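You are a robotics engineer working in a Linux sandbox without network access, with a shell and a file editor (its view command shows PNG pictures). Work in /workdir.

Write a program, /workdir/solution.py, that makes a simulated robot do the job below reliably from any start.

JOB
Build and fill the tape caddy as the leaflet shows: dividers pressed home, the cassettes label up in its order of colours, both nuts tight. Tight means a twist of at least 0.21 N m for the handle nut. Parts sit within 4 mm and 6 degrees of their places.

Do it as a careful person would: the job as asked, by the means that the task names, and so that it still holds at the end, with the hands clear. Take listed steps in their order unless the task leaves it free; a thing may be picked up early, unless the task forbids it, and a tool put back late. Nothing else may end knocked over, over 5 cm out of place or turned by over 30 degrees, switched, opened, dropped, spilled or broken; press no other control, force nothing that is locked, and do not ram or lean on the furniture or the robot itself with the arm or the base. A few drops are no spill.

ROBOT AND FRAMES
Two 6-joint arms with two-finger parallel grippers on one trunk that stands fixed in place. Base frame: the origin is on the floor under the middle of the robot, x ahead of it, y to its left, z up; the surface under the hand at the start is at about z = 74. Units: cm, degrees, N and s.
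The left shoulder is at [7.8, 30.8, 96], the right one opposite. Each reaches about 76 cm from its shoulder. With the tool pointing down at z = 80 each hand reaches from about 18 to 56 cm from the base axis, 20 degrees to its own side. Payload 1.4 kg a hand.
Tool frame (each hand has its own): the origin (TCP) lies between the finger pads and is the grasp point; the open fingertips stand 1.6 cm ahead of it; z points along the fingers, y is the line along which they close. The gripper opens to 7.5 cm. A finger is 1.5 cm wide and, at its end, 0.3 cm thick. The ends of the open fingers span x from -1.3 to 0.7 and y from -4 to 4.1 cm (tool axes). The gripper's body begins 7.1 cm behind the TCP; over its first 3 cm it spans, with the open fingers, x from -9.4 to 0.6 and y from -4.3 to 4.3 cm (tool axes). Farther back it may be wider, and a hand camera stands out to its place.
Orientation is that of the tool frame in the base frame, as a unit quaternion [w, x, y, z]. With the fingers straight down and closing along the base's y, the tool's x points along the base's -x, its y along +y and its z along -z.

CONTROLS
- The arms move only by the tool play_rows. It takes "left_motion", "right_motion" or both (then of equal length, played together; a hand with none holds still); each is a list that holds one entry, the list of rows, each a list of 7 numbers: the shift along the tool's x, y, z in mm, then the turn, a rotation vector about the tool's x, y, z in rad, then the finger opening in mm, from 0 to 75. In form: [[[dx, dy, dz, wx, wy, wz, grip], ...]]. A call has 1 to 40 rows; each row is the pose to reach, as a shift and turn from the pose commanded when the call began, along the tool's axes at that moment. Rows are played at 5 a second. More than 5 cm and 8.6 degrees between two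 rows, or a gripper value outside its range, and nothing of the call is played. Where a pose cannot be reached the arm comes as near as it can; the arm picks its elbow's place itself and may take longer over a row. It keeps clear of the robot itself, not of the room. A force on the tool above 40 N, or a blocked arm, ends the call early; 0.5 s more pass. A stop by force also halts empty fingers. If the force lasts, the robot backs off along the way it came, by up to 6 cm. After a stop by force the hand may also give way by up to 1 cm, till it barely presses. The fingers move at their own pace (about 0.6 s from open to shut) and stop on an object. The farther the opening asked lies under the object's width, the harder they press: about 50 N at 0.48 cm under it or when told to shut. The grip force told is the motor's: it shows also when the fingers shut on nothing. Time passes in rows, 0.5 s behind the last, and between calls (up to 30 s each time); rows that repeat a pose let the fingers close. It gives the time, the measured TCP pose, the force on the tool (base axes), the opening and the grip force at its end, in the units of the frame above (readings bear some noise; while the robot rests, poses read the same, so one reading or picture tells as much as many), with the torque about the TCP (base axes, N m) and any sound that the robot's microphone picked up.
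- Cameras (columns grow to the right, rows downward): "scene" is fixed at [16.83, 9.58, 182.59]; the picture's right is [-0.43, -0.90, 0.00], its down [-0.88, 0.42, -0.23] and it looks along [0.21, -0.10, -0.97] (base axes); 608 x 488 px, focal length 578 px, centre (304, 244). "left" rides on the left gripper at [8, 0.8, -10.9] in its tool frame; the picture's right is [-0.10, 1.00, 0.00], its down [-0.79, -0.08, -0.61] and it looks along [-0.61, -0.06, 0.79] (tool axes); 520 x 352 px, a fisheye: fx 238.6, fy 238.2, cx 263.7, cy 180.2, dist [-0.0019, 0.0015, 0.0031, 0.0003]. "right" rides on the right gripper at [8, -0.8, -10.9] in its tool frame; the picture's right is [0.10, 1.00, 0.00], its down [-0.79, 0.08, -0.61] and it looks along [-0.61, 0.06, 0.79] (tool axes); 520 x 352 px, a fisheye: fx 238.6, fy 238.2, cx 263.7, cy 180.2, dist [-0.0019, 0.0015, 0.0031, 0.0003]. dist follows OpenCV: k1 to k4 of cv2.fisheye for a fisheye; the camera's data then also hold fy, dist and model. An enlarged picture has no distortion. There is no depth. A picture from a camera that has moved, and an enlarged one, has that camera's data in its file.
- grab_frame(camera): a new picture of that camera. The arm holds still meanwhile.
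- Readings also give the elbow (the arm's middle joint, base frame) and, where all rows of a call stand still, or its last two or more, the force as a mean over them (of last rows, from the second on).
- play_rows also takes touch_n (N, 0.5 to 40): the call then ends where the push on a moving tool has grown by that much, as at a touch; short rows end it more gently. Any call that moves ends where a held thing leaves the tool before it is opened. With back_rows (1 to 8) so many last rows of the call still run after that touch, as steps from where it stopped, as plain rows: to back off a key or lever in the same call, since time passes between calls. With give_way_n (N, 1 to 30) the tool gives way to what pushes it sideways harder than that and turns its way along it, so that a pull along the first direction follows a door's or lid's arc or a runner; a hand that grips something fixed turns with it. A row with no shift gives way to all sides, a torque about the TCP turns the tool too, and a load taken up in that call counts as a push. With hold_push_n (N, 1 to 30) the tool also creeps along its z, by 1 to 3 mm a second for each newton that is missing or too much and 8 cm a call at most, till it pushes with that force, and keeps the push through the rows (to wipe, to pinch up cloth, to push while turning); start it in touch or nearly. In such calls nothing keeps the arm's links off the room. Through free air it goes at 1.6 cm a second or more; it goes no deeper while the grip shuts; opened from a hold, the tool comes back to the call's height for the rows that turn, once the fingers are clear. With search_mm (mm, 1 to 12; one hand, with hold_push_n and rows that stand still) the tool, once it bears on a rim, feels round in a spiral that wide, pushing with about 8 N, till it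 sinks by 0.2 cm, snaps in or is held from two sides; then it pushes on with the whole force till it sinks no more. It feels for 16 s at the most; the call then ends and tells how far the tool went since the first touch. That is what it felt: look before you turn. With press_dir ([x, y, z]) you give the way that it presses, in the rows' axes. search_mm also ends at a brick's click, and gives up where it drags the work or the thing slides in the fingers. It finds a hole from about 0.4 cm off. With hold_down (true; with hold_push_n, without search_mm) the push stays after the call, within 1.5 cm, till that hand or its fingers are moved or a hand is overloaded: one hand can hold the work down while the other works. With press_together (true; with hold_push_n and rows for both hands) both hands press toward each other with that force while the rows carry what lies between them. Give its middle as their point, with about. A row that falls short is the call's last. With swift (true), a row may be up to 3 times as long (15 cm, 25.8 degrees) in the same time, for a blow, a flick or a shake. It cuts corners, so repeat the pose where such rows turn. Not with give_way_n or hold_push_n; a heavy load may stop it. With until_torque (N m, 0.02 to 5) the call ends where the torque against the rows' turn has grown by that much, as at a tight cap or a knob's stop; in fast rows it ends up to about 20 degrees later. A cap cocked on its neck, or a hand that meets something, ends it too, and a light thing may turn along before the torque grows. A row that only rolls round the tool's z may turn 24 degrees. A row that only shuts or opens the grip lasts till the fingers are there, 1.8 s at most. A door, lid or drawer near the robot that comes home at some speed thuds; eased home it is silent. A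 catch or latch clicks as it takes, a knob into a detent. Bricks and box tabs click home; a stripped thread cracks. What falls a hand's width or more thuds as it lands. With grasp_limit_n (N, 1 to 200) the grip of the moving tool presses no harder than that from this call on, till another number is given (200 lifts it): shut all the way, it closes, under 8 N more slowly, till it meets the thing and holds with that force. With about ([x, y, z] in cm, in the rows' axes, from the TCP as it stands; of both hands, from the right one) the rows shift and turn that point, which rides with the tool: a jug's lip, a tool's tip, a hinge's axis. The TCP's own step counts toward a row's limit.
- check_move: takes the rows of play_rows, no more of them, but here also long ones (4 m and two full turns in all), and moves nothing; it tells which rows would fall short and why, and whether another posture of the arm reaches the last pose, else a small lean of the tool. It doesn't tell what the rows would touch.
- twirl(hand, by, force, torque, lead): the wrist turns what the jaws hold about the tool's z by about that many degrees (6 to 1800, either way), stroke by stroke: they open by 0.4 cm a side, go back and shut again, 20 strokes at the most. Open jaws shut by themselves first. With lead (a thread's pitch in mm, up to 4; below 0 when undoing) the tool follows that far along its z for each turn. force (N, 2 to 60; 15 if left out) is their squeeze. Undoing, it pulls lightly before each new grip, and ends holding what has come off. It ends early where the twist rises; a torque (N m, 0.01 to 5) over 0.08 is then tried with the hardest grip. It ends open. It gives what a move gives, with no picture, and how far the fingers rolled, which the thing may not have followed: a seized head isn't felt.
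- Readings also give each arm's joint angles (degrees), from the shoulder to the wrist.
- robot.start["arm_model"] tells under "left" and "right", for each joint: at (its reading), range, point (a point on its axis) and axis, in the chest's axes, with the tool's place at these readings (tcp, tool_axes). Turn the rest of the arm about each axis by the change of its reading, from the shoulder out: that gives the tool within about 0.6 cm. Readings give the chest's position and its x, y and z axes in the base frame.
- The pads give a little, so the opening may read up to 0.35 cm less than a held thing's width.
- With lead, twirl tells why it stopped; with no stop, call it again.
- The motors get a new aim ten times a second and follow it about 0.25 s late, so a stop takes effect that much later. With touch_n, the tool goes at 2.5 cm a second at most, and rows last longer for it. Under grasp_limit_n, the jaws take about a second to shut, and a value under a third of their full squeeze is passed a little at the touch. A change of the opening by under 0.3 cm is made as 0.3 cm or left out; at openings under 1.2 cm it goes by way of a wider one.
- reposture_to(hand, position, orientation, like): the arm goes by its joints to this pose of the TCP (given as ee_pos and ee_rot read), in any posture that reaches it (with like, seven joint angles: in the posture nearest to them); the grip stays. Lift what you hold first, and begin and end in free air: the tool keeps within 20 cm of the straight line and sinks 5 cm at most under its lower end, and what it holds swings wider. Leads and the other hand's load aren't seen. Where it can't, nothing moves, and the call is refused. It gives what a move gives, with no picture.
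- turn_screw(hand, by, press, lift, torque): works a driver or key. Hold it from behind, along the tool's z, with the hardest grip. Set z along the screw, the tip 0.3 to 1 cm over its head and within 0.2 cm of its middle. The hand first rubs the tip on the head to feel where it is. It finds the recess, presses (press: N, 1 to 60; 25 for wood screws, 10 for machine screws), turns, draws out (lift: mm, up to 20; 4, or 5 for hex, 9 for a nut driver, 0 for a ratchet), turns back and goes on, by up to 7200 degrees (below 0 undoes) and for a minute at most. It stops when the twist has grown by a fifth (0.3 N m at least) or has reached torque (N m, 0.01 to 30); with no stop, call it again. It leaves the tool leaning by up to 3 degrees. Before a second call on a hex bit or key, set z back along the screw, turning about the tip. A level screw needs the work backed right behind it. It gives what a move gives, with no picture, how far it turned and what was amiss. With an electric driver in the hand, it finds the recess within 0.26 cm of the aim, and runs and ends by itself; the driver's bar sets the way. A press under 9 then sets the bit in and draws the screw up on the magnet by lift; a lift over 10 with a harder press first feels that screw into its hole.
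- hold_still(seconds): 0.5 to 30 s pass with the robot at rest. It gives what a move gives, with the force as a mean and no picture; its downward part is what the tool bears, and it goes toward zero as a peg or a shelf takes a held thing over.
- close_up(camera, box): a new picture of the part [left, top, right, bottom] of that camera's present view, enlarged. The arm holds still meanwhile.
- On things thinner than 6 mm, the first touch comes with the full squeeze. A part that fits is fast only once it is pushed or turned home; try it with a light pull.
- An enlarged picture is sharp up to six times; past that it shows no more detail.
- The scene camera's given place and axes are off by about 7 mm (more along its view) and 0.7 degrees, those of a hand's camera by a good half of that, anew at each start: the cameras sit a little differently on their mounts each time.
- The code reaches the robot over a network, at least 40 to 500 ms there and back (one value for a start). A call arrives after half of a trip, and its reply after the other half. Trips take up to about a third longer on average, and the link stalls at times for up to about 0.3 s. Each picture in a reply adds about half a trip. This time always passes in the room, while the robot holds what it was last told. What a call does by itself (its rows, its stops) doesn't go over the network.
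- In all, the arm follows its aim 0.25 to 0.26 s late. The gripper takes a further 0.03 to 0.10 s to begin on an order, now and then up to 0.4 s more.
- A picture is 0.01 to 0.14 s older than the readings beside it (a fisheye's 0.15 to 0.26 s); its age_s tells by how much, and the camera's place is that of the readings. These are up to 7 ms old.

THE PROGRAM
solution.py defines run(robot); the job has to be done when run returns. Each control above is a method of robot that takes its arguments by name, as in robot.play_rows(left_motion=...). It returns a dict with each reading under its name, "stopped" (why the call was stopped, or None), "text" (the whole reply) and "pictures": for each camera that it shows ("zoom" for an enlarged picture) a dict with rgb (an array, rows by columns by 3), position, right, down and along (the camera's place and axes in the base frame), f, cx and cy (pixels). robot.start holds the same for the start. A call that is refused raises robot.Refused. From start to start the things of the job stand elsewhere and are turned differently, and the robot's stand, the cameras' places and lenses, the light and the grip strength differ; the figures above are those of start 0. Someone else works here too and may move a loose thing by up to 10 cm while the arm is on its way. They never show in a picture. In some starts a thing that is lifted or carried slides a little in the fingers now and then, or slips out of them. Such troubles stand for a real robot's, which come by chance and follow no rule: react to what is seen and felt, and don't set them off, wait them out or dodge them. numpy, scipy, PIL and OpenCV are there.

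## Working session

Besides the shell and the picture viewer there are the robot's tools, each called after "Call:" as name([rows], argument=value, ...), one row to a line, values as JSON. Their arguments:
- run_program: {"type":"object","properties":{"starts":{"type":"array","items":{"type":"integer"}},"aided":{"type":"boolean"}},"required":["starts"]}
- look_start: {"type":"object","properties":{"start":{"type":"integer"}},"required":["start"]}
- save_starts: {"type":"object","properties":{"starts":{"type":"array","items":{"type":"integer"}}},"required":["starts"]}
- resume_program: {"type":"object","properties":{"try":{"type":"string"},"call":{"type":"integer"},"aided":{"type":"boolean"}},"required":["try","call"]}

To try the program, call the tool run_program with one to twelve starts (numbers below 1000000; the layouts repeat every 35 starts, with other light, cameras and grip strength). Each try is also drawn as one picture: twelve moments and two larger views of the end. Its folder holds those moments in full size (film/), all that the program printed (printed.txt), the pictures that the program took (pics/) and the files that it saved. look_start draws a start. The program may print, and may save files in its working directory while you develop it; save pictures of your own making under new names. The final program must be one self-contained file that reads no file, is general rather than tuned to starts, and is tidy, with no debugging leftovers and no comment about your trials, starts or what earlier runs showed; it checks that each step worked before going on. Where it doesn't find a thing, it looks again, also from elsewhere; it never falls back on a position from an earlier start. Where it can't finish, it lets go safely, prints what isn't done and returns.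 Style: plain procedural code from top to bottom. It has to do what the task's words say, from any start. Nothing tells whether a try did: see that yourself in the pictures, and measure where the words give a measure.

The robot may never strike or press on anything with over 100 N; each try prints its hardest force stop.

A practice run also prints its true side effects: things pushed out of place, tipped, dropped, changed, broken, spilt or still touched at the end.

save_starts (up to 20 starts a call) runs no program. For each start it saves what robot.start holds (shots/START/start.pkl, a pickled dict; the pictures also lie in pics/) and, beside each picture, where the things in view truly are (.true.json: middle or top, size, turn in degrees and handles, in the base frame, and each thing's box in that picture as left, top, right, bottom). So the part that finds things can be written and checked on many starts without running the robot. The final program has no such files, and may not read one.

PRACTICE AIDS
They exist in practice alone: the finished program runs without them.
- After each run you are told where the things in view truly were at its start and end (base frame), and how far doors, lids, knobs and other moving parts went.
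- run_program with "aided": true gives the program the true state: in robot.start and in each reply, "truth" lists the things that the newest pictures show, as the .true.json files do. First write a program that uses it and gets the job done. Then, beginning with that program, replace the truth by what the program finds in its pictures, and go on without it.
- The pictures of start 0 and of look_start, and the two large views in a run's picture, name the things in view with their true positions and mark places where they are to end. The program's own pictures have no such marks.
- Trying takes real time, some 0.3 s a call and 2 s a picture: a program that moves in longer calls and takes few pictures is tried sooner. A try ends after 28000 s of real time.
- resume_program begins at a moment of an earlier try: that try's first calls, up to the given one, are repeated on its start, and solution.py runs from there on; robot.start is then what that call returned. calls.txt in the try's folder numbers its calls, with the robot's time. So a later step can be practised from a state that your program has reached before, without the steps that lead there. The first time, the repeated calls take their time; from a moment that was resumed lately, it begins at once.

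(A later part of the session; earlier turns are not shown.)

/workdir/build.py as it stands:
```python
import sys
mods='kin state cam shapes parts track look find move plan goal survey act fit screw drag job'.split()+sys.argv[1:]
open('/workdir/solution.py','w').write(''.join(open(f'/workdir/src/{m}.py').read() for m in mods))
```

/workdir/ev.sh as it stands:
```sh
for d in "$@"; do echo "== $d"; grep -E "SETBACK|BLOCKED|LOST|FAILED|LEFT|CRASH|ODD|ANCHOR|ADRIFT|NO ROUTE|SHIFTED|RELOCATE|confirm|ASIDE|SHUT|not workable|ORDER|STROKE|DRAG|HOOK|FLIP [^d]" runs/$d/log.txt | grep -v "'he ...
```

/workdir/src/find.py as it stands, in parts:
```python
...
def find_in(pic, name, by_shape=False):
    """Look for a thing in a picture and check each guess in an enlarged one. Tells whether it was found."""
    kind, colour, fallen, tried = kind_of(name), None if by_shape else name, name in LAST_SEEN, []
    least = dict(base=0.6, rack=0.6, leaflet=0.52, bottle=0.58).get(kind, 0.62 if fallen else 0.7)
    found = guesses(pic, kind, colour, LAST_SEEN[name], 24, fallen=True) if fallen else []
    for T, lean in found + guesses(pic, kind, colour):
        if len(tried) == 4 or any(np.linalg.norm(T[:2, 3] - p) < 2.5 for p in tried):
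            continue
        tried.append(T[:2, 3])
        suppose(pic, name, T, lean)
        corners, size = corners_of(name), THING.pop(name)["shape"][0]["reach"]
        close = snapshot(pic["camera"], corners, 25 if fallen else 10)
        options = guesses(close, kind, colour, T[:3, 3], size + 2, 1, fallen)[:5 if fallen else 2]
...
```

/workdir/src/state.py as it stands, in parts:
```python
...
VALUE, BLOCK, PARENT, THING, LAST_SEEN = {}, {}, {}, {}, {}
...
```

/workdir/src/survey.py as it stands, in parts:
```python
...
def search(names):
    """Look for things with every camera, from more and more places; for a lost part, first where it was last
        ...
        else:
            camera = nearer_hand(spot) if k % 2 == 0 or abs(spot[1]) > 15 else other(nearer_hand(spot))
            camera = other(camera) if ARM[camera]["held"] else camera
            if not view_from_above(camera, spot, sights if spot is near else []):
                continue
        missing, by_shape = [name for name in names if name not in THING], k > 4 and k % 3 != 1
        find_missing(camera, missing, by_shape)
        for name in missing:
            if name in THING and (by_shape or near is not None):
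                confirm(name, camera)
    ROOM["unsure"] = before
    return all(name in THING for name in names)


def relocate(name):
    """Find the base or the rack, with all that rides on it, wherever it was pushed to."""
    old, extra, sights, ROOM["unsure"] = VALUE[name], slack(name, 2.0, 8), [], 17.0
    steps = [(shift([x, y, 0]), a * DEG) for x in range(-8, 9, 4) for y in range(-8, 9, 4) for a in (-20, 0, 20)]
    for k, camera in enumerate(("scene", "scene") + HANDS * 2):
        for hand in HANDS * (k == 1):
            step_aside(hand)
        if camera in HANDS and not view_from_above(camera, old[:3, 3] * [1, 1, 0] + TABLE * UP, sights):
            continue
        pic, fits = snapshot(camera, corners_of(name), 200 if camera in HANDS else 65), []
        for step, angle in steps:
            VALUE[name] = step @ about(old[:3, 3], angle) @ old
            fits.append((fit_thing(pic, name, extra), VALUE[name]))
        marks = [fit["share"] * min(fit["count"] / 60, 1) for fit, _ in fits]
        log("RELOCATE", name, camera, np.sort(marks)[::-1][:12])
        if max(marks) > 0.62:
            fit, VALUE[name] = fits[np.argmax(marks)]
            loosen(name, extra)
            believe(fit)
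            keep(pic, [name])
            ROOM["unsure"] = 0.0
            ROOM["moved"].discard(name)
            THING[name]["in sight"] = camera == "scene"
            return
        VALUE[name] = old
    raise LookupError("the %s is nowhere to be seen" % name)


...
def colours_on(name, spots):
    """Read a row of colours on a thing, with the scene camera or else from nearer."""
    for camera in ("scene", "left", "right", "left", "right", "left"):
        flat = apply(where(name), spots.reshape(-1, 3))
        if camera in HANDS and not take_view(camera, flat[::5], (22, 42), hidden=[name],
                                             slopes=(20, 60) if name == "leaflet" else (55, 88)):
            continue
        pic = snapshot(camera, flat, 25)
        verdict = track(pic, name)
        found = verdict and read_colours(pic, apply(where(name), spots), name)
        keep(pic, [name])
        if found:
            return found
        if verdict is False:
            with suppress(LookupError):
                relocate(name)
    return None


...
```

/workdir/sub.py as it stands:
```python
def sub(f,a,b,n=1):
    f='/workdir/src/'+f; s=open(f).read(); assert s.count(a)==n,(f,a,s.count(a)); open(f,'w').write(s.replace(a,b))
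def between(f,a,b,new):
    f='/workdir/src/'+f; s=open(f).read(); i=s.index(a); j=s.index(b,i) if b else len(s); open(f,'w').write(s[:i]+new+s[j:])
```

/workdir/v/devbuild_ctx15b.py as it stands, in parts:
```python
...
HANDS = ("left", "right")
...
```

```bash
cd /workdir && cat fb9.py && cat > e.py <<'EOF'
from sub import *
sub('find.py','''    least = dict(base=0.6, rack=0.6, leaflet=0.52, bottle=0.58).get(kind, 0.62 if fallen else 0.7)
''','''    least = dict(base=0.6, rack=0.6, leaflet=0.74 if pic["camera"] in HANDS else 0.52, bottle=0.58).get(
        kind, 0.62 if fallen else 0.7)
''')
sub('survey.py','''    for camera in ("scene", "left", "right", "left", "right", "left"):
        flat =''','''    for camera in ("scene",) + HANDS * 5:
        if not search([name]):
            break
        flat =''')
sub('survey.py','''            with suppress(LookupError):
                relocate(name)
''','''            try:
                relocate(name)
            except LookupError:
                del THING[name]
''')
sub('survey.py','''if name in THING and (by_shape or near is not None):''','''if name in THING and (by_shape or near is not None or name == "leaflet"):''')
EOF
python e.py; export OMP_NUM_THREADS=1 OPENBLAS_NUM_THREADS=1; (time python fb9.py 0 leaflet > v/fb9_0.txt) 2>&1 | grep real &  (python fb9.py 1 leaflet > v/fb9_1.txt); wait; tail -3 v/fb9_0.txt v/fb9_1.txt
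```

```text
from fb import *
part=int(sys.argv[1]); name=sys.argv[2]; LOG=[]; dev.log=lambda *w:LOG.append(w)
runs=[r for r in sorted(os.listdir('runs')) if r[:3] in('042','043') and r!='043_start26']
tot=np.zeros(3,int)
for run in runs[part::2]:
    pics=calls_of(run); st=sorted(glob.glob(f'runs/{run}/state*.pkl'))[0]; restore(st)
    ref=where(name)
    case=dict(pics={n:f for n,f in pics.items() if n<int(st[-8:-4])})
    rec=pickle.load(open(f"runs/{run}/rec.pkl",'rb')); out=[]
    for n,cam,pic,zooms in views(case):
        if cam=='scene' and out: continue
        restore(st)
        for h in HANDS:
            r=[r for r in rec if r[0]<=n and r[1]==h]
            if r: note_joints(h,inverse(h,r[-1][5])[0])
        for m in list(THING):
            if m not in('base','leaflet') or m==name: del THING[m]
        full=adopt(pic,cam); dev.snapshot=emulate(full,[]); dev.keep=lambda *a:None; LOG.clear()
        if find_in(full,name):
            e=np.linalg.norm((where(name)-ref)[:3,3]); m=[l for l in LOG if l[0]=='marks'][-1][2].max()
            out.append('%s%.1f(%.2f)%s'%(cam[0],e,m,'!' if e>2 else '')); tot[int(e>2)]+=1
        else: out.append(cam[0]+'-'); tot[2]+=1
    print(run,*out,flush=True)
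print(tot)
real	1m35.294stail: option used in invalid context -- 3
```

```bash
cd /workdir && cat v/fb9_0.txt v/fb9_1.txt | cut -c1-200; python build.py devrun devjob exp15
```

```text
042_start114 s0.2(0.63) l0.4(0.78) l- l- l- l- r0.3(0.99) r- r- r0.6(0.97) r-
042_start120 s0.6(0.59) l0.7(1.00) l- l- l0.6(0.93) l- r0.7(0.87) r0.6(0.88) r0.6(0.95) r6.2(0.81)! r-
042_start122 s0.2(0.65) l- l0.5(0.90) l0.4(0.94) l- l- r0.3(0.96) r0.6(0.96) r- r0.5(1.00) r- r- l0.3(0.94) r0.7(0.92)
042_start124 s0.5(0.74) l- l- l- l- l- r- r- r- r- r-
042_start141 s0.6(0.66) l0.8(0.94) l0.6(0.92) l0.5(0.91) l0.7(0.77) l0.6(0.92) r- r- r- r- r- r9.4(0.80)! l- r0.5(1.00) l- r0.6(0.89) r- l1.0(0.99) r-
042_start143 s0.5(0.70) l0.7(0.82) l0.6(0.96) l- l- l0.5(0.91) r- r0.5(0.95) r0.7(0.95) r0.3(0.96) r0.4(0.77)
043_start20 s0.0(0.62) l0.4(0.95) l- l- l- l0.7(0.91) r- r0.4(0.83) r0.7(0.78) r2.1(0.79)! r0.8(0.78) r1.0(0.75)
043_start22 s- l1.3(0.94) l0.3(0.82) l0.3(0.91) l0.7(0.80) l0.8(0.86) r0.5(0.84) r- r0.6(1.00) r0.8(0.93) r0.6(1.00) r0.2(0.93) l0.9(1.00) r- l1.0(0.86) r0.9(1.00)
043_start24 s0.5(0.69) l- l- l- l- l- r0.5(0.92) r0.7(0.93) r0.5(0.87) r0.4(0.93) r0.7(0.86)
043_start27 s0.4(0.66) l- l0.6(0.93) l- l- l6.4(0.80)! r0.5(0.75) r0.4(0.81) r- r- r-
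043_start29 s0.0(0.73) l1.2(0.97) l0.8(0.91) l- l- l0.7(0.97) r0.9(0.82) r0.4(0.76) r0.3(0.94) r0.4(0.94) r-
043_start31 s0.2(0.73) l1.0(0.80) l- l0.9(0.84) l- l0.4(0.86) r0.5(0.85) r0.4(1.00) r- r- r0.3(0.77) r0.3(0.83) l- r0.5(0.91) l- r- r0.5(1.00)
[84  4 67]
042_start115 s0.2(0.73) l1.0(0.98) l0.7(0.90) l0.6(0.88) l- l- r- r0.6(0.75) r- r- r0.5(0.98) r0.4(0.98) l0.2(0.95) r- l0.7(0.87) r- r- l1.0(0.99) r2.8(0.91)!
042_start121 s0.0(0.75) l- l0.3(0.82) l0.6(0.83) l0.8(0.94) l- r0.5(0.81) r- r- r- r0.7(0.87) r0.6(0.84)
042_start123 s0.4(0.68) l0.9(0.96) l0.6(0.94) l0.4(0.94) l0.3(0.93) l- r0.3(0.96) r0.8(0.91) r- r- r-
042_start140 s- l- l- l- l- l0.5(0.85) r0.5(0.90) r0.7(0.92) r- r- r-
042_start142 s0.1(0.60) l1.2(0.97) l0.5(0.93) l0.7(0.84) l0.8(0.94) l0.4(0.79) r0.3(0.87) r- r0.4(0.81) r0.6(0.90) r-
042_start144 s0.1(0.70) l0.7(0.97) l- l- l- l- r0.7(0.79) r0.5(0.80) r- r- r- r-
043_start21 s0.6(0.79) l- l0.5(0.98) l- l- l0.4(0.80) r0.4(0.84) r0.5(0.92) r- r- r0.4(0.92)
043_start23 s0.1(0.74) l0.8(0.98) l0.6(0.97) l- l0.8(1.00) l0.6(0.95) r- r0.7(0.88) r- r- r-
043_start25 s0.1(0.71) l0.9(0.87) l0.6(0.92) l0.4(0.80) l- l- r0.5(0.98) r- r- r1.2(0.81) r-
043_start28 s0.1(0.73) l- l0.8(0.74) l0.6(0.83) l- l- r- r0.5(0.76) r0.1(0.80) r- r-
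043_start30 s0.2(0.60) l0.9(0.81) l- l- l- l- r- r0.6(0.84) r- r- r0.5(0.77) r0.6(0.82)
[68  1 63]
```

```bash
cd /workdir && ./ev.sh 043_start23 | cut -c1-170 | head -80; ls runs/043_start23/*.pkl; ls runs/043_start23 | grep -v '^o\|state' | head
```

```text
== 043_start23
[44 80s 16] ORDER ok missing []
[45 80s 17] FAILED divider 4
[147 232s 28] BLOCKED divider 2 1.08
[168 253s 30] BLOCKED divider 2 1.23
[180 267s 30] BLOCKED divider 2 1.07
[280 405s 40] LOST divider 1
[280 405s 40] SETBACK pick
[288 425s 43] confirm divider 1 True
[288 425s 43] FAILED divider 1
[288 425s 43] LOST divider 1
[297 448s 46] confirm divider 1 True
[441 673s 63] BLOCKED divider 3 1.26
[462 698s 66] HOOK divider 4 [-0.88  5.02  0.  ] None
[462 698s 66] HOOK divider 4 [-1.9   0.89  0.  ] None
[462 698s 67] HOOK divider 4 [-1.2   1.72  0.  ] None
[462 698s 67] HOOK divider 4 [0.89 5.02 0.  ] None
[462 698s 67] HOOK divider 4 [-1.82 -1.05  0.  ] None
[462 698s 67] HOOK divider 4 [-1.35 -1.61  0.  ] ('left', [[0.11, 0.76, 0.64, 68.52], [0.95, 0.11, -0.3, 4.56], [-0.3, 0.64, -0.71, 75.73]])
[478 732s 69] LOST divider 4
[485 746s 72] confirm divider 4 True
[489 754s 74] HOOK divider 4 [-0.64  4.05  0.  ] None
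[489 754s 75] HOOK divider 4 [0.98 5.01 0.  ] None
[489 754s 75] FAILED divider 4
[489 754s 75] LOST divider 4
[496 771s 78] confirm divider 4 True
[496 771s 79] HOOK divider 1 [-4.85 -1.57  0.  ] None
[496 771s 79] HOOK divider 1 [-3.41 -3.79  0.  ] None
[496 771s 79] HOOK divider 1 [-4.99  1.06  0.  ] None
[496 771s 80] HOOK divider 1 [-1.49 -4.88  0.  ] None
[496 771s 80] HOOK divider 1 [-3.27  2.47  0.  ] None
[496 771s 80] HOOK divider 1 [-2.23  3.44  0.  ] ('right', [[-0.35, 0.45, 0.82, 75.8], [0.94, 0.23, 0.27, -12.0], [-0.07, 0.86, -0.5, 75.4]])
[509 794s 80] LOST divider 1
[516 810s 84] confirm divider 1 True
[516 810s 86] HOOK divider 1 [-3.23 -3.94  0.  ] None
[516 810s 86] HOOK divider 1 [-1.26 -4.94  0.  ] None
[516 810s 86] HOOK divider 1 [ 0.5  -5.08  0.  ] None
[516 810s 86] FAILED divider 1
[516 810s 86] LOST divider 1
[522 823s 89] confirm divider 1 True
[522 823s 91] HOOK divider 4 [-0.64  4.05  0.  ] None
[522 823s 91] HOOK divider 4 [0.98 5.01 0.  ] None
[522 823s 91] FAILED divider 4
[522 823s 91] LOST divider 4
[528 839s 94] confirm divider 4 True
[528 839s 96] HOOK divider 1 [-3.23 -3.95  0.  ] None
[528 839s 96] HOOK divider 1 [-1.26 -4.94  0.  ] None
[528 839s 96] HOOK divider 1 [ 0.51 -5.07  0.  ] None
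[528 839s 96] FAILED divider 1
[528 839s 96] LOST divider 1
[535 854s 99] confirm divider 1 True
[535 854s 101] HOOK divider 4 [-0.63  4.05  0.  ] None
[535 854s 102] HOOK divider 4 [0.99 5.   0.  ] None
[535 854s 102] FAILED divider 4
[535 854s 102] LOST divider 4
[541 871s 105] confirm divider 4 True
[541 871s 106] HOOK divider 1 [-3.24 -3.94  0.  ] None
[541 871s 106] HOOK divider 1 [-1.27 -4.94  0.  ] None
[541 871s 107] HOOK divider 1 [ 0.5  -5.08  0.  ] None
[541 871s 107] FAILED divider 1
[541 871s 107] LOST divider 1
[541 871s 107] LEFT ['divider 1', 'divider 4']
runs/043_start23/rec.pkl
runs/043_start23/state0044.pkl
runs/043_start23/state0045.pkl
runs/043_start23/state0198.pkl
runs/043_start23/state0271.pkl
runs/043_start23/state0288.pkl
runs/043_start23/state0369.pkl
runs/043_start23/state0461.pkl
runs/043_start23/state0489.pkl
runs/043_start23/state0516.pkl
runs/043_start23/state0522.pkl
runs/043_start23/state0528.pkl
runs/043_start23/state0535.pkl
runs/043_start23/state0541.pkl
runs/043_start23/state0544.pkl
calls.txt
film
film.png
log.txt
pics
printed.txt
rec.pkl
solution.py
```

View /workdir/runs/043_start23/film.png

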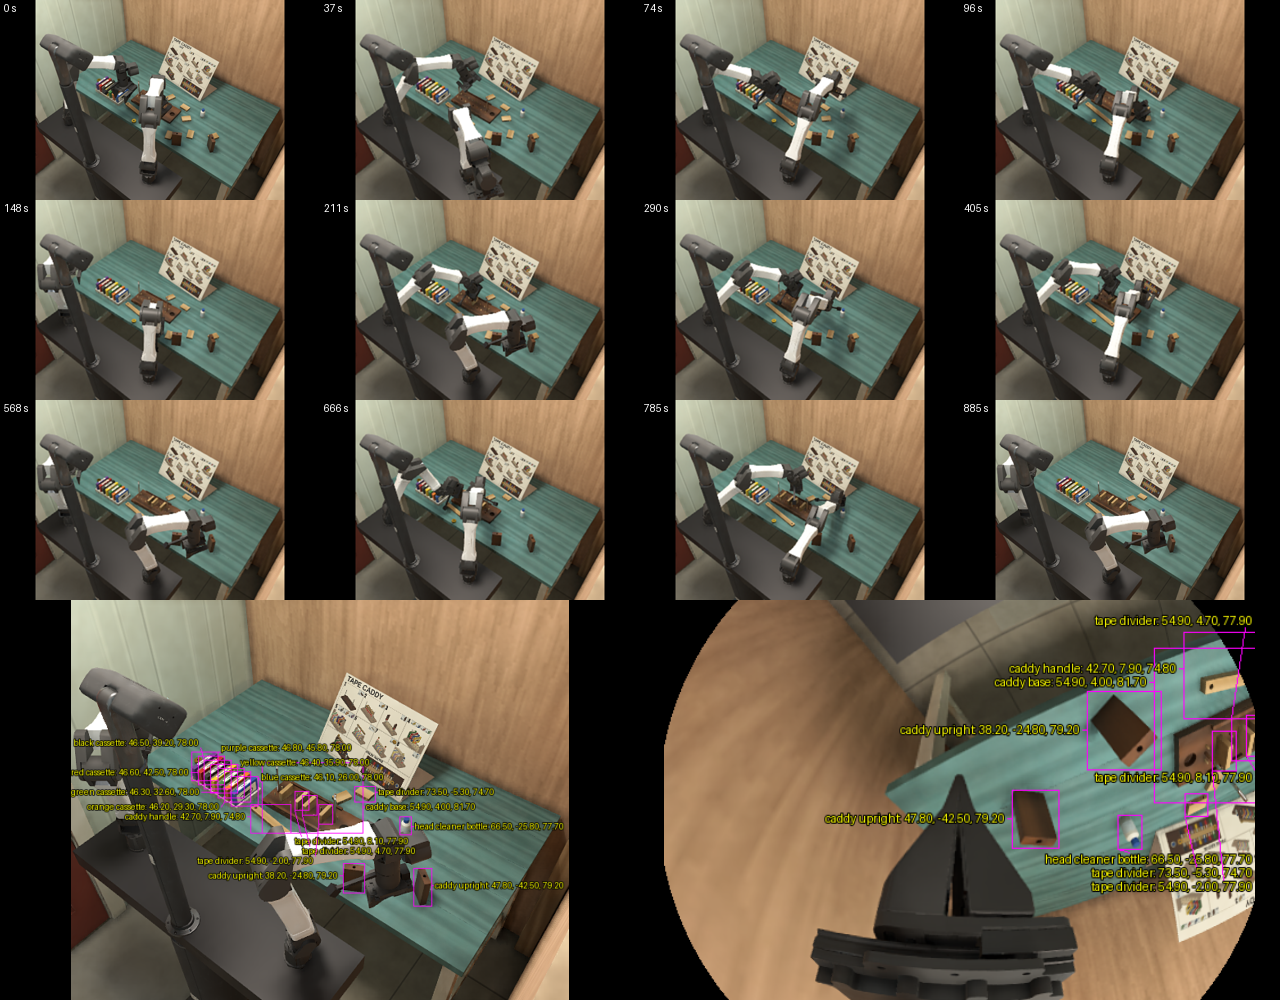

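```bash
cd /workdir && grep -l -i "drag\|hook" src/exp*.py; ls old; cat src/parts.py | head -120; cat sim.py
```

```text
plan_v1.py
src1
src_ctx10a
src_ctx11a
src_ctx11b
src_ctx12a
src_ctx13a
src_ctx14a
src_ctx15a
src_ctx15b
src_ctx5a
src_ctx6a
src_ctx7a
src_ctx8a
src_ctx9a


# ---------------------------------------------------------------- the parts and the robot as solids

PLATE, RAIL, MIDDLE, PITCH, ROD, ROD_TOP, DOWEL, RECESS = 2.0, 0.9, -2.4, 3.35, 12.025, 15.4, 1.9, 13.7
RODS = [MIDDLE - ROD, MIDDLE + ROD]
COLOURS = ("green", "red", "blue", "yellow", "purple", "orange", "black")
SIZE = dict(divider=(1.4, 6.0, 3.8), upright=(2.0, 5.6, 10.5), cassette=(1.7, 10.9, 6.9), handle=(27.0, 2.6, 1.6),
            nut=(2.9, 2.9, 1.5), bottle=(3.0, 3.0, 7.4), rack=(23.7, 12.4, 2.4), leaflet=(0.2, 41.7, 29.8),
            base=(33.2, 13.2, PLATE))
FIXTURES, ROUND = ("base", "rack", "leaflet"), ("nut", "bottle")
RACK_SLOTS = [np.array([3.3 * (k - 3), 0, 2.85]) for k in range(7)]
PANEL = np.array([-0.11, -10.0, -10.3])


def base_shape():
    shape = [box([0, 0, PLATE / 2], SIZE["base"], "brown", 0.02), hole([RECESS, 0, PLATE], 1.62)]
    shape += [box([MIDDLE, s * 6.1, PLATE + RAIL / 2], [22.0, 1.0, RAIL], "brown", 0.2) for s in (-1, 1)]
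    shape += [cone([x, 0, PLATE], 0.38, ROD_TOP - PLATE - 0.1, "steel", edges="sides") for x in RODS]
    shape += [cone([x, 0, ROD_TOP - 0.1], (0.38, 0.3), 0.1, "steel", edges="top") for x in RODS]
    for x in RODS + [MIDDLE + PITCH * (k - 2.5) for k in range(6)]:
        for y in (-DOWEL, DOWEL):
            shape += [cone([x, y, PLATE], 0.3, 0.9, "pale", edges="sides"),
                      cone([x, y, PLATE + 0.9], (0.3, 0.18), 0.2, "pale", edges="top")]
    return shape


def part_shape(kind, colour=None):
    """A part's solids about its middle; the base has its origin on the table."""
    if kind == "base":
        return base_shape()
    if kind == "divider":
        return [box([0, 0, 0], SIZE[kind], "pale", 0.08)]
    if kind == "upright":
        return [box([0, 0, 0], SIZE[kind], "brown", 0.05), hole([0, 0, 5.25], 0.47), hole([0, 0, -5.25], 0.47)]
    if kind == "handle":
        return [box([0, 0, 0], SIZE[kind], "pale", 0.08)] + [
            hole([x, 0, z], 0.49) for x in (-ROD, ROD) for z in (-0.8, 0.8)]
    if kind == "cassette":
        return [box([0, 0, 0], SIZE[kind], colour, 0.1), box([0, 0, 3.45], [1.14, 6.25, 0.02], "white"),
                box([0, 0, 0.3], [1.72, 9.0, 4.4], "sticker", edges=False)]
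    if kind == "nut":
        return [cone([0, 0, -0.25], 1.48, 1.0, "brass"), cone([0, 0, -0.75], 0.9, 0.5, "brass", edges="sides foot"),
                hole([0, 0, 0.75], 0.43), hole([0, 0, -0.75], 0.43)]
    if kind == "bottle":
        return [cone([0, 0, -3.7], 1.51, 5.25, "white", edges="sides foot"),
                cone([0, 0, 1.55], (1.51, 0.9), 0.75, "white", edges=""), cone([0, 0, 2.33], 0.88, 1.37, "cap")]
    if kind == "leaflet":
        return [box([0, 0, 0], SIZE[kind], "paper"), box(PANEL, [0.02, 17.2, 6.85], "panel")]
    return [box([0, 0, 0], SIZE[kind], "tray", 0.05)] + [
        dict(s, T=shift(slot) @ s["T"]) for slot in RACK_SLOTS for s in part_shape("cassette", "mixed")]


def part_blocks(kind):
    """The boxes (pose, half sizes) that stand for a part when paths are checked."""
    if kind == "leaflet":
        return [(shift([1.5, 0, 0]), np.array([2.2, 21.8, 15.8]))]
    if kind != "base":
        return [(np.eye(4), np.array(SIZE[kind]) / 2)]
    boxes = [([0, 0, 1.0], [16.6, 6.6, 1.0])]
    for s in (-1, 1):
        boxes += [([MIDDLE, s * 6.1, 2.45], [11.0, 0.5, 0.45]), ([MIDDLE, s * DOWEL, 2.55], [ROD + 0.3, 0.3, 0.55]),
                  ([MIDDLE + s * ROD, 0, ROD_TOP / 2], [0.45, 0.45, ROD_TOP / 2])]
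    return [(shift(centre), np.array(half)) for centre, half in boxes]


@lru_cache(None)
def part_balls(kind):
    """Points on a part's edges and faces, as balls with no radius."""
    half = np.array(SIZE[kind]) / 2
    grid = np.stack(np.meshgrid(*[np.linspace(-h, h, int(h / 0.55) + 2) for h in half]), -1).reshape(-1, 3)
    grid = grid[np.sum(np.isclose(np.abs(grid), half), 1) >= 2]
    if kind in ("nut", "bottle"):
        grid[:, :2] = unit(grid[:, :2]) * half[0]
    return np.column_stack([grid, np.zeros(len(grid))])


def kind_of(name):
    return "cassette" if name in COLOURS else name.split()[0]


def add_thing(name, T, cov, parent=None):
    THING[name] = dict(kind=kind_of(name), shape=part_shape(kind_of(name), name), blocks=part_blocks(kind_of(name)))
    set_block(name, T, cov, parent)


FINGER = [(1.6, -0.6, 0.3), (0.9, -1.2, 0.45), (0.2, -1.85, 0.55), (-0.5, -2.4, 0.65), (-1.2, -3.0, 0.78),
          (-2.4, -4.1, 1.3), (-3.6, -5.5, 1.85), (-4.4, -7.2, 2.2), (-4.9, -9.4, 2.5), (-6.7, -9.4, 2.5)]


@lru_cache(64)
def hand_shape(gap, grow=0.15):
    solids = []
    for s in (-1, 1):
        for part in (FINGER[:5], FINGER[4:7], FINGER[6:]):
            solids.append(hull([(x, s * (gap / 2 + t), z) for z, back, thick in part
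                                for x in (back, 0.65) for t in (0, thick)], grow))
    solids.append(hull([(x, y, z) for x in (-9.5, 1.0) for y in (-6.3, 6.3) for z in (-6.0, -8.6)], grow))
    solids.append(hull([(x, y, z) for x in (-7.5, -1.3) for y in (-3.2, 3.2) for z in (-8.6, -20)], grow))
    return solids


@lru_cache(64)
def hand_balls(hand, gap):
    """The gripper as balls (x, y, z, radius) in the tool frame, with more margin far from the fingertips."""
    balls = []
    for z, back, thick in FINGER:
        for x in np.linspace(back, 0.6, int((0.6 - back) / 1.2) + 2):
            balls += [(x, s * (gap / 2 + t), z, np.clip(-0.05 * (z + 1), 0, 0.25)) for s in (-1, 1) for t in (0, thick)]
    balls += [(x, y, -7.7, 1.35) for x in np.linspace(-8.5, -0.3, 6) for y in np.linspace(-3.4, 3.4, 5)]
    balls += [(0, y, -6.0, 1.3) for y in (-1.5, 0, 1.5) if gap > 5]
    balls += [(-4.4, 0, z, 3.4) for z in (-10.3, -12.3, -14.3)] + [(-8.2, 0, -9.6, 2.0)]
    side = 0.85 if hand == "left" else -0.85
    balls += [(x, side, -12.1, 1.0) for x in np.linspace(-1, 7, 7)] + [(8.6, side, -11.8, 1.75)]
    return np.array(balls)


def arm_balls(hand, q):
    """The wrist, forearm and upper arm as balls, for joint readings of any leading shape."""
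    a = ARM[hand]
# offline planner-level run of the job: parts teleport
exec(open('dev.py').read())
def load(s):
    import glob
    room=dict(ROOM); f=sorted(glob.glob(f'runs/0[2-9]?_start{s}/state00??.pkl'),key=lambda f:(-int(f[5:8]),f)); restore(f[0] if f and int(f[0][5:8])>25 else f'v/world{s}.pkl'); ROOM.update(clock=0,snaps=0,unsure=0.0,planned=[],moved=set()); LAST_SEEN.clear()
    for h in HANDS: ARM[h].update(claims=[],force=np.zeros(3),unrest=[1.0],adrift=False,held=None,joints=PARK.copy())
    for n in list(THING):
        T=VALUE[n]; par=PARENT[n]
        if kind_of(n)=='nut': T=up(0.75-where(n)[2,3]+74)@where(n)
        add_thing(n,T,level_cov(T,0.1,1),par); THING[n]['oriented']=1.0
    if 'rack' in THING and any(c in THING for c in COLOURS): THING['rack']['shape']=THING['rack']['shape'][:1]
OUT=[]
def log(*w):
    if VERB: print(*[('%.3g'%x if isinstance(x,float) else x) for x in w])
    if w[0]=='PLAN': OUT.append('%s:%s%.1f'%(w[1][:3]+w[1][-1]*w[1][-1].isdigit(),''.join(s[0][0] for s in w[3]),w[2]))
    if w[0] in('FAILED','SHUT IN'): OUT.append('**%s %s**'%w[:2])
    if w[0]=='ASIDE PLAN': OUT.append('<aside %s %s>'%(w[1],w[2]))
VERB=os.environ.get('V')
def check_table(): return True
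def search(names): return all(n in THING for n in names)
def pick(name,hand,start,G,width):
    VALUE[name]=start; PARENT[name]=None; ARM[hand]['joints']=solve_exactly(hand,start@G); attach(name,hand); VALUE[name]=inv(G); ARM[hand].update(held=name,gap=width); THING[name]['width']=width; return True
def grip(name,hand,G,width,opening): return close_in(name,hand,G,opening)
def close_in(name,hand,G,opening):
    HK[:]=[apply(where(name)@G,1.6*UP)]
    ARM[hand]['joints']=solve_exactly(hand,where(name)@G); T=where(hand); OUT.append('<drag %s %s z=%.1f axis %s y %s>'%(name,hand,T[2,3],T[:3,2].round(2),T[:3,1].round(2))); return True
def follow(hand,poses): HK.append(apply(poses[-2],1.6*UP)); ARM[hand]['joints']=solve_exactly(hand,poses[-1])
def rise(hand,h): ARM[hand]['joints']=PARK.copy()
relax=set_grip=relocate=check_things=lambda *a,**k:True
HK=[]
def forget(name):
    T=where(name); d=(HK[1]-HK[0])*[1,1,0]; d-=0.7*unit(d)
    if name=='handle':
        s=(HK[0]-T[:3,3])@T[:3,0]; n=np.cross(UP,T[:3,0]); v=d@n; VALUE[name]=shift(n*v*60/(60+s*s))@about(T[:3,3],v*s/(60+s*s))@T
    else: VALUE[name]=shift(d)@T
    OUT.append('(%s -> %s)'%(HK[0].round(),where(name)[:2,[0,3]].round(2).tolist()))
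def drop(name,T,parent):
    ARM[PARENT[name]].update(held=None,joints=PARK.copy()); set_block(name,T,variances(0.05,0.3),parent)
def put(name,goal): drop(name,goal,None); return True
def fit(name,seat): drop(name,seat,'base'); return True
def tighten(name,whim):
    b=best_stroke(name,whim); OUT.append('[%s]'%('%s %.0f/%.0f'%(b[0][0],np.degrees(b[2]-b[3]),np.degrees(np.arccos(-b[1][2,2]))) if b else 'NONE')); return bool(b)
def job(order=COLOURS):
    undone=[n for n in DIVIDERS + UPRIGHTS + list(COLOURS) + ["handle"] + NUTS + ["bottle"] if n in THING]
    miss=[n for n in DIVIDERS + UPRIGHTS + list(COLOURS) + ["handle"] + NUTS + ["bottle"] if n not in THING]
    if miss: OUT.append('(missing %s)'%miss)
    for names,seats,height in steps_for(order):
        names=[n for n in names if n in THING]
        if 'handle' in undone: draw_base()
        make_room([n for n in undone if n not in names],height)
        left=do_step(names,seats) if names else []
        undone=[n for n in undone if n in left or n not in names]
        if left: OUT.append('**LEFT %s**'%left)
if __name__=='__main__':
  for s in map(int,sys.argv[1:]):
    load(s); OUT.clear(); t0=time.time(); job()
    print(s,where('base')[:2,3].round(),' '.join(OUT),'t %.0f'%(time.time()-t0),flush=True)
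```

```bash
cd /workdir && cat src/move.py; sed -n 120,150p src/parts.py
```

```text
# ---------------------------------------------------------------- moving without touching

ROOM = {"clock": 0.0, "snaps": 0, "unsure": 0.0, "moved": set(), "outline": np.zeros((0, 2))}
LINK = {}


def other(hand):
    return HANDS[hand == "left"]


def blocks_of(name):
    return [(where(name) @ T, half) for T, half in THING[name]["blocks"]]


def obstacles(without=()):
    """Boxes to keep off: the robot's stand, the walls at the table's ends and all things not in a hand."""
    ends = ROOM["outline"][:, 1].min(initial=-55), ROOM["outline"][:, 1].max(initial=58)
    boxes = [(shift([4, 0, 85]), np.array([13.0, 50.0, 8.0]))]
    boxes += [(shift([6, y, 96]), np.full(3, 9.0)) for y in (-30, 30)]
    boxes += [(shift([40, y + 21 * np.sign(y), 100]), np.array([70.0, 20.0, 70.0])) for y in ends]
    if "leaflet" not in THING:
        boxes.append((shift([80, 0, TABLE]), np.array([20.0, 50.0, 28.0])))
    return boxes + [b for name in THING if name not in without and PARENT[name] not in HANDS for b in blocks_of(name)]


def place_balls(T, balls):
    points = balls[:, :3] @ np.swapaxes(T[..., :3, :3], -1, -2) + T[..., None, :3, 3]
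    return np.concatenate([points, np.broadcast_to(balls[:, 3:], points.shape[:-1] + (1,))], -1)


def box_gap(points, T, half):
    d = np.abs((points - T[:3, 3]) @ T[:3, :3]) - half
    return np.linalg.norm(np.maximum(d, 0), axis=-1) + np.minimum(d.max(-1), 0)


def clearance(balls, boxes, limit=3.0):
    """The least distance, up to limit, from balls (..., n, 4) to the table and the boxes."""
    flat = balls.reshape(-1, 4)
    x, y, low, wide = flat[:, 0], flat[:, 1], flat[:, 2] - flat[:, 3] - limit, flat[:, 3] + limit
    gap = np.minimum(low + limit - TABLE, limit)
    if len(flat):
        left, right = (flat[:, :2] - wide[:, None]).min(0), (flat[:, :2] + wide[:, None]).max(0)
        for T, half in boxes:
            reach, c = np.abs(T[:3, :3]) @ half, T[:3, 3]
            if (c[:2] + reach[:2] > left).all() and (c[:2] - reach[:2] < right).all():
                near = np.flatnonzero((low < c[2] + reach[2]) & (np.abs(y - c[1]) < reach[1] + wide))
                near = near[np.abs(x[near] - c[0]) < reach[0] + wide[near]]
                gap[near] = np.minimum(gap[near], box_gap(flat[near, :3], T, half) - flat[near, 3])
    return gap.reshape(balls.shape[:-1]).min(-1)


def tool_at(hand, q):
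    return foot_error(hand, stretch(hand, q)) @ forward(hand, q + VALUE[hand + " zero"])[0]


def carried_balls(hand):
    balls = hand_balls(hand, round(max(ARM[hand]["gap"], ARM[hand]["grip"] / 10), 1))
    held = ARM[hand]["held"]
    return balls if held is None else np.vstack([balls, place_balls(VALUE[held], part_balls(THING[held]["kind"]))])


def bulk(hand, q):
    """A whole arm as a few big balls, to keep the two arms apart."""
    side = 0.85 if hand == "left" else -0.85
    tool = [(0, 0, 0, 3.0), (-2, 3, -4, 4.0), (-2, -3, -4, 4.0), (-7, 3, -7, 4.0), (-7, -3, -7, 4.0),
            (-4.4, 0, -12, 4.5), (3, side, -12, 2.5), (8.6, side, -11.8, 2.5)]
    held = ARM[hand]["held"]
    if held is not None:
        tool += [(*p[:3], 1.0) for p in place_balls(VALUE[held], part_balls(THING[held]["kind"]))[::5]]
    return np.concatenate([place_balls(tool_at(hand, q), np.array(tool)), arm_balls(hand, q)], -2)


def arms_gap(mine, theirs):
    d = np.linalg.norm(mine[..., :, None, :3] - theirs[:, :3], axis=-1) - mine[..., :, None, 3] - theirs[:, 3]
    return d.min((-1, -2))


def posture_gaps(hand, q, boxes):
    """Three clearances of an arm with what it carries: from the boxes, from the other arm, and from the space in
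    which a thing could stand while its place is unknown."""
    balls = np.concatenate([place_balls(tool_at(hand, q), carried_balls(hand)), arm_balls(hand, q)[..., :-3, :]], -2)
    theirs = bulk(other(hand), np.array([ARM[other(hand)]["joints"], *ARM[other(hand)]["claims"]])).reshape(-1, 4)
    unsure = [(shift([60, 0, TABLE]), np.array([40.0, 80.0, ROOM["unsure"]]))] if ROOM["unsure"] else []
    return np.stack([clearance(balls, boxes), arms_gap(bulk(hand, q), theirs) - 2.5, clearance(balls, unsure)], -1)


def posture_gap(hand, q, boxes):
    return posture_gaps(hand, q, boxes).min(-1)


def travel(a, b):
    """About how far the gripper moves between two postures, in cm."""
    return np.linalg.norm((b - a) * [50, 50, 38, 25, 22, 12], axis=-1)


def between(a, b, step):
    n = int(travel(a, b) / step) + 1
    return a + np.outer(np.arange(1, n + 1) / n, b - a)


def higher(hand, q, height):
    """A posture higher up, its tool leaning further if the wrist's range asks for it."""
    T = tool_at(hand, q)
    out = unit((T[:3, 3] - ARM[hand]["foot"]) * [1, 1, 0])
    for lean in np.arange(0, 50, 8) * DEG:
        found, room = solve(hand, pose(rot(lean * np.cross(out, UP)) @ T[:3, :3], T[:3, 3] + height * UP))
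        if room > 1:
            return found
    return q + np.array([0, -height / 50, 0, 0, 0, 0])


def roomier(hand, q, boxes):
    """A posture near q from which the way up is freer."""
    steps = np.vstack([0 * UP, RANDOM.normal([0, 0, 0.5], 1.3, (40, 3))])
    near, room = solve(hand, shift(steps) @ tool_at(hand, q))
    gaps = posture_gap(hand, q + np.multiply.outer([0.15, 0.3, 0.5, 0.75, 1], near - q), boxes)
    usable = (room > 0.5) & (gaps.min(0) > gaps[0, 0] - 0.03)
    overhead = posture_gap(hand, solve(hand, up(np.array([[2.0], [5.0], [9.0]])) @ tool_at(hand, near))[0], boxes)
    worth = np.minimum(gaps[-1], overhead.min(0)) - 0.05 * np.linalg.norm(steps, axis=1)
    return near[np.argmax(np.where(usable, worth, -99))]


def awkward(hand, q):
    """Whether postures are near to where the arm flips: the wrist over the arm's foot, or the elbow straight."""
    heading = np.stack([np.cos(q[..., 0]), ARM[hand]["side"] * np.sin(q[..., 0])], -1)
    out = (arm_balls(hand, q)[..., 0, :2] - ARM[hand]["foot"][:2]) * heading
    return (out.sum(-1) < 7) | (q[..., 2] < ARM[hand]["bend"] + 3 * DEG)


def find_route(hand, goal):
    """Corner postures of a clear way to the goal posture, or None. The margin may shrink near both ends."""
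    start, boxes = ARM[hand]["joints"], obstacles()
    ends = posture_gaps(hand, np.array([start, goal]), boxes)[:, None] - 0.15
    low, high = ARM[hand]["range"].T + np.array([[0.05], [-0.05]])

    def clear(corners, margin):
        for step in (6.0, 1.0 if margin > 1 else 0.5):
            q = np.vstack([between(a, b, step) for a, b in zip(corners, corners[1:])])
            gone = travel(np.array([start, goal])[:, None], q)[..., None]
            need = np.maximum(ends + 0.12 * gone, np.minimum(ends + 0.28 * margin * gone, 0)).min(0)
            flips = awkward(hand, q) & (gone[0, :, 0] > 8)
            if flips.any() or (posture_gaps(hand, q, boxes) < np.minimum(need, margin)).any():
                return False
        return True

    for margin, sidestep in ((2.5, False), (1.2, False), (1.2, True), (0.6, False), (0.6, True), (0.25, True)):
        first, last = [roomier(hand, q, boxes) if sidestep else q for q in (start, goal)]
        lifts = [[higher(hand, q, height) for height in (0, 4, 9, 15, 22)] for q in (first, last)]
        middles = sorted(([a, b] for a in lifts[0] for b in lifts[1]),
                         key=lambda ab: travel(first, ab[0]) + travel(*ab) + travel(ab[1], last))
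        for _ in range(100):
            a, b = (lift[RANDOM.integers(5)] for lift in lifts)
            via = (a + b) / 2 + RANDOM.normal([0, -0.2, 0, 0, 0, 0], [0.25, 0.2, 0.3, 0.4, 0.4, 0.4])
            middles.append([a, np.clip(via, low, high), b])
        for middle in middles:
            if clear([start, first, *middle, last, goal], margin):
                return [start, first, *middle, last, goal]
    return None


def take_in(reply):
    for hand in HANDS:
        note_joints(hand, inverse(hand, read_pose(reply, hand))[0])
        ARM[hand]["gap"] = reply[hand + "_finger_gap"]
        ARM[hand]["force"] = np.array(reply.get(hand + "_mean force", reply[hand + "_force"]))
        ARM[hand]["leaning"] = any(hand in key and "leant" in key for key in reply)
        held = ARM[hand]["held"]
        if held and ARM[hand]["gap"] < THING[held]["width"] - 0.5:
            THING[held].setdefault("fell from", where(held))
    ROOM["clock"] = reply["clock"]
    ROOM["snaps"] += "snap" in str(reply.get("heard"))
    return reply


def holding(name):
    return name in THING and PARENT[name] in HANDS and "fell from" not in THING[name]


def cut_short(reply):
    return bool(reply["stopped"]) or any("reach" in key for key in reply)


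def allowed(hand, T):
    """Poses as they are, or else turned and shifted till the joints stay within their ranges."""
    low, high = ARM[hand]["range"].T + np.array([[0.5], [-0.5]]) * DEG
    low[2] = ARM[hand]["bend"] + 5 * DEG
    T = np.array(T)
    for keep_place in (True, True, False):
        q = inverse(hand, T)[0]
        drawn_in = q + np.maximum(low[2] - q[..., 2:3], 0) * [0, -0.5, 1, -0.5, 0, 0]
        beyond, within = ((q < low) | (q > high)).any(-1), forward(hand, np.clip(drawn_in, low, high))[0]
        T = np.where(beyond[..., None, None], pose(within[..., :3, :3], T[..., :3, 3]) if keep_place else within, T)
    return T


def anchor(hand, T):
    """Set the robot's own command to a known pose: rows count from it, and a call cut short leaves it unknown."""
    x, y, z, w = Rotation.from_matrix(T[:3, :3]).as_quat().tolist()
    ARM[hand].update(command=T, adrift=False)
    try:
        take_in(LINK["robot"].reposture_to(hand=hand, position=T[:3, 3].tolist(), orientation=[w, x, y, z],
                                           like=np.insert(np.degrees(inverse(hand, T)[0]), 2, 0).tolist()))
    except LINK["robot"].Refused:
        log("ADRIFT", hand)
        ARM[hand]["adrift"] = True


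def line(A, B, step, turn=4 * DEG):
    d = offset(A, B)
    n = int(max(np.linalg.norm(d[:3]) / step, np.linalg.norm(d[3:]) / turn)) + 1
    return [moved(A, d * k / n) for k in range(1, n + 1)]


def play(hand, poses, **options):
    """Play commanded poses as rows, in as many calls as it takes. Gives the last reply."""
    a, poses = ARM[hand], list(allowed(hand, poses))
    poses = [T for A, B in zip([a["command"]] + poses, poses) for T in line(A, B, 4.8, 8.2 * DEG)]
    while True:
        rows = []
        for T in poses[:40]:
            d = offset(a["command"], T)
            if np.linalg.norm(d[3:]) > 2.6:
                break
            rows.append([float(x) for x in (*(10 * d[:3]), *d[3:], a["grip"])])
        reply = take_in(LINK["robot"].play_rows(**{hand + "_motion": [rows]}, **options))
        a["command"], poses = poses[len(rows) - 1], poses[len(rows):]
        if cut_short(reply):
            anchor(hand, allowed(hand, read_pose(reply, hand)))
            anchor(other(hand), ARM[other(hand)]["command"])
        if cut_short(reply) or not poses:
            return reply


def rows_through(hand, postures, step):
    """Commanded poses along a fine chain of postures: at most step cm apart, and closer at both ends."""
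    T = np.concatenate([ARM[hand]["command"][None], forward(hand, postures)[0]])
    d = inv(T[:-1]) @ T[1:]
    turn = np.arccos(np.clip((np.trace(d[:, :3, :3], axis1=1, axis2=2) - 1) / 2, -1, 1))
    length = np.r_[0, np.cumsum(np.maximum(np.linalg.norm(d[:, :3, 3], axis=1) / step, turn / (6.5 * DEG)))]
    marks, at = [], 0.0
    while at < length[-1]:
        at += min(1.0, 0.3 + 0.6 * at, 0.25 + 0.4 * (length[-1] - at))
        marks.append(min(np.searchsorted(length, at), len(T) - 1))
    return list(T[marks]) + [T[-1]]


def trail(hand):
    """Where the tool stands as against its command."""
    return (forward(hand, ARM[hand]["joints"])[0] - ARM[hand]["command"])[:3, 3]


def relax(hand):
    """Take the command back to where the arm is, till it hardly presses."""
    for _ in range(4):
        T = forward(hand, ARM[hand]["joints"])[0]
        if np.linalg.norm(ARM[hand]["force"]) < 4 and np.abs(offset(T, ARM[hand]["command"])[3:]).max() < DEG:
            break
        play(hand, line(ARM[hand]["command"], T, 0.5) + [T])


def go(hand, goal, short=0):
    """Move to a posture round whatever is in the way, or to so many cm short of it. Tells whether it got there."""
    a, corners = ARM[hand], find_route(hand, goal)
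    if corners is None or a["held"] and not holding(a["held"]):
        log("NO ROUTE", hand)
        return False
    corners = [q for q, before in zip(corners[1:], corners) if travel(q, before) > 0.3][:-1] + [goal]
    chain = np.vstack([between(p, q, 0.25) for p, q in zip([inverse(hand, a["command"])[0]] + corners, corners)])
    chain = chain[:max(len(chain) - 4 * short, 0)]
    if len(chain) and cut_short(play(hand, rows_through(hand, chain, 3.0 if a["held"] else 4.2))):
        return False
    if a["adrift"] or np.linalg.norm(trail(hand)) > 0.9:
        log("ANCHOR", hand, trail(hand), a["force"])
        anchor(hand, a["command"])
    if np.linalg.norm(trail(hand)) > 1.1 and np.linalg.norm(a["force"]) > 6:
        log("CAUGHT", hand, trail(hand), a["force"])
        relax(hand)
        return False
    a["unrest"] = a["unrest"][-30:] + [abs(a["force"][2])]
    return True


def reading_for(hand, T):
    return forward(hand, solve_exactly(hand, T))[0]


def set_grip(hand, cm, **options):
    ARM[hand]["grip"] = float(np.clip(10 * cm, 0, 75))
    return play(hand, [ARM[hand]["command"]] * 3, **options)


PARK = np.radians([-35, -16, 114, 74, 90, 0])


def park(hand):
    return travel(ARM[hand]["joints"], PARK) < 2 or go(hand, PARK)


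def reach(hand, goal, also=(), short=0):
    """Go to a posture. The other arm first makes way if it is near that one or those that are to follow."""
    theirs = bulk(other(hand), ARM[other(hand)]["joints"])
    if arms_gap(bulk(hand, np.array([goal, *also])), theirs).min() < 5:
        park(other(hand))
    return go(hand, goal, short) or park(other(hand)) and go(hand, goal, short)


def nudge(hand, T, step=0.6, gain=1.0):
    """Move the true tool straight to T, keeping the lead that the command has over the arm."""
    goal = moved(ARM[hand]["command"], gain * offset(where(hand), T))
    return play(hand, line(ARM[hand]["command"], goal, step) + [goal])


def follow(hand, poses):
    """Move the true tool through the poses, keeping the lead that the command has in each joint."""
    lead = inverse(hand, ARM[hand]["command"])[0] - ARM[hand]["joints"]
    poses = forward(hand, np.array([solve_exactly(hand, T) for T in poses]) + lead)[0]
    return play(hand, [*poses, poses[-1]])


def lag(hand):
    """How far the tool stands above its command; it grows with what the tool presses on."""
    return trail(hand)[2]


def rise(hand, height):
    """Lift the tool straight up, as far as the arm allows."""
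    T = where(hand)
    heights = np.linspace(0, height, 12)
    room = solve(hand, shift(np.outer(heights, UP)) @ T)[1]
    top = heights[max(np.argmax(np.r_[room[1:], -1] < 0.5), 1)]
    start = ARM[hand]["command"]
    low, high = (reading_for(hand, shift(h * UP) @ T) for h in (min(top, 1.0), top))
    return play(hand, line(start, low, 0.5) + line(low, high, 1.2) + [high])
    a = ARM[hand]
    q = q + VALUE[hand + " zero"]
    az, pitch = q[..., 0] * a["side"], q[..., 1] + q[..., 2] + q[..., 3]

    def ray(angle):
        return np.stack([np.sin(angle) * np.cos(az), np.sin(angle) * np.sin(az), np.cos(angle)], -1)

    shoulder = [a["foot"][0], a["foot"][1], a["height"]] + a["out"] * ray(az * 0 + np.pi / 2)
    elbow = shoulder + a["upper"] * ray(q[..., 1])
    fourth = elbow + a["fore"] * ray(q[..., 1] + q[..., 2] - a["bend"])
    wrist = fourth + a["drop"] * ray(pitch)
    points = [wrist, wrist + 6.2 * ray(pitch - np.pi / 2)]
    points += [fourth - back * ray(q[..., 1] + q[..., 2]) for back in (0, 6, 12, 18)]
    points += [elbow + (shoulder - elbow) * k for k in (0, 0.33, 0.66, 1.0)]
    radii = np.array([3.8, 4.7, 4.9, 3.8, 4.0, 5.6, 5.5, 4.0, 4.0, 5.0])
    points = apply(foot_error(hand), np.stack(points, -2))
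    return np.concatenate([points, np.broadcast_to(radii[:, None], points.shape[:-1] + (1,))], -1)


@lru_cache(16)
def lump(radius):
    return hull(radius * unit(np.array(np.meshgrid(*[[-1, 0, 1]] * 3)).reshape(3, -1).T), 0.0)


def arm_solids(hand, with_camera=True):
    T = where(hand)
    solids = spread_out(hand_shape(round(ARM[hand]["gap"], 1)), T)
    if with_camera:
        solids += [(T @ shift([x, 0, -12]), lump(r)) for x, r in ((1.5, 1.6), (4.5, 1.6), (8.5, 2.6))]
    balls = arm_balls(hand, ARM[hand]["joints"])
    return solids + [(shift(b[:3]), lump(round(b[3] + 1.2, 1))) for b in (*balls, *(balls[2:-1] + balls[3:]) / 2)]
```

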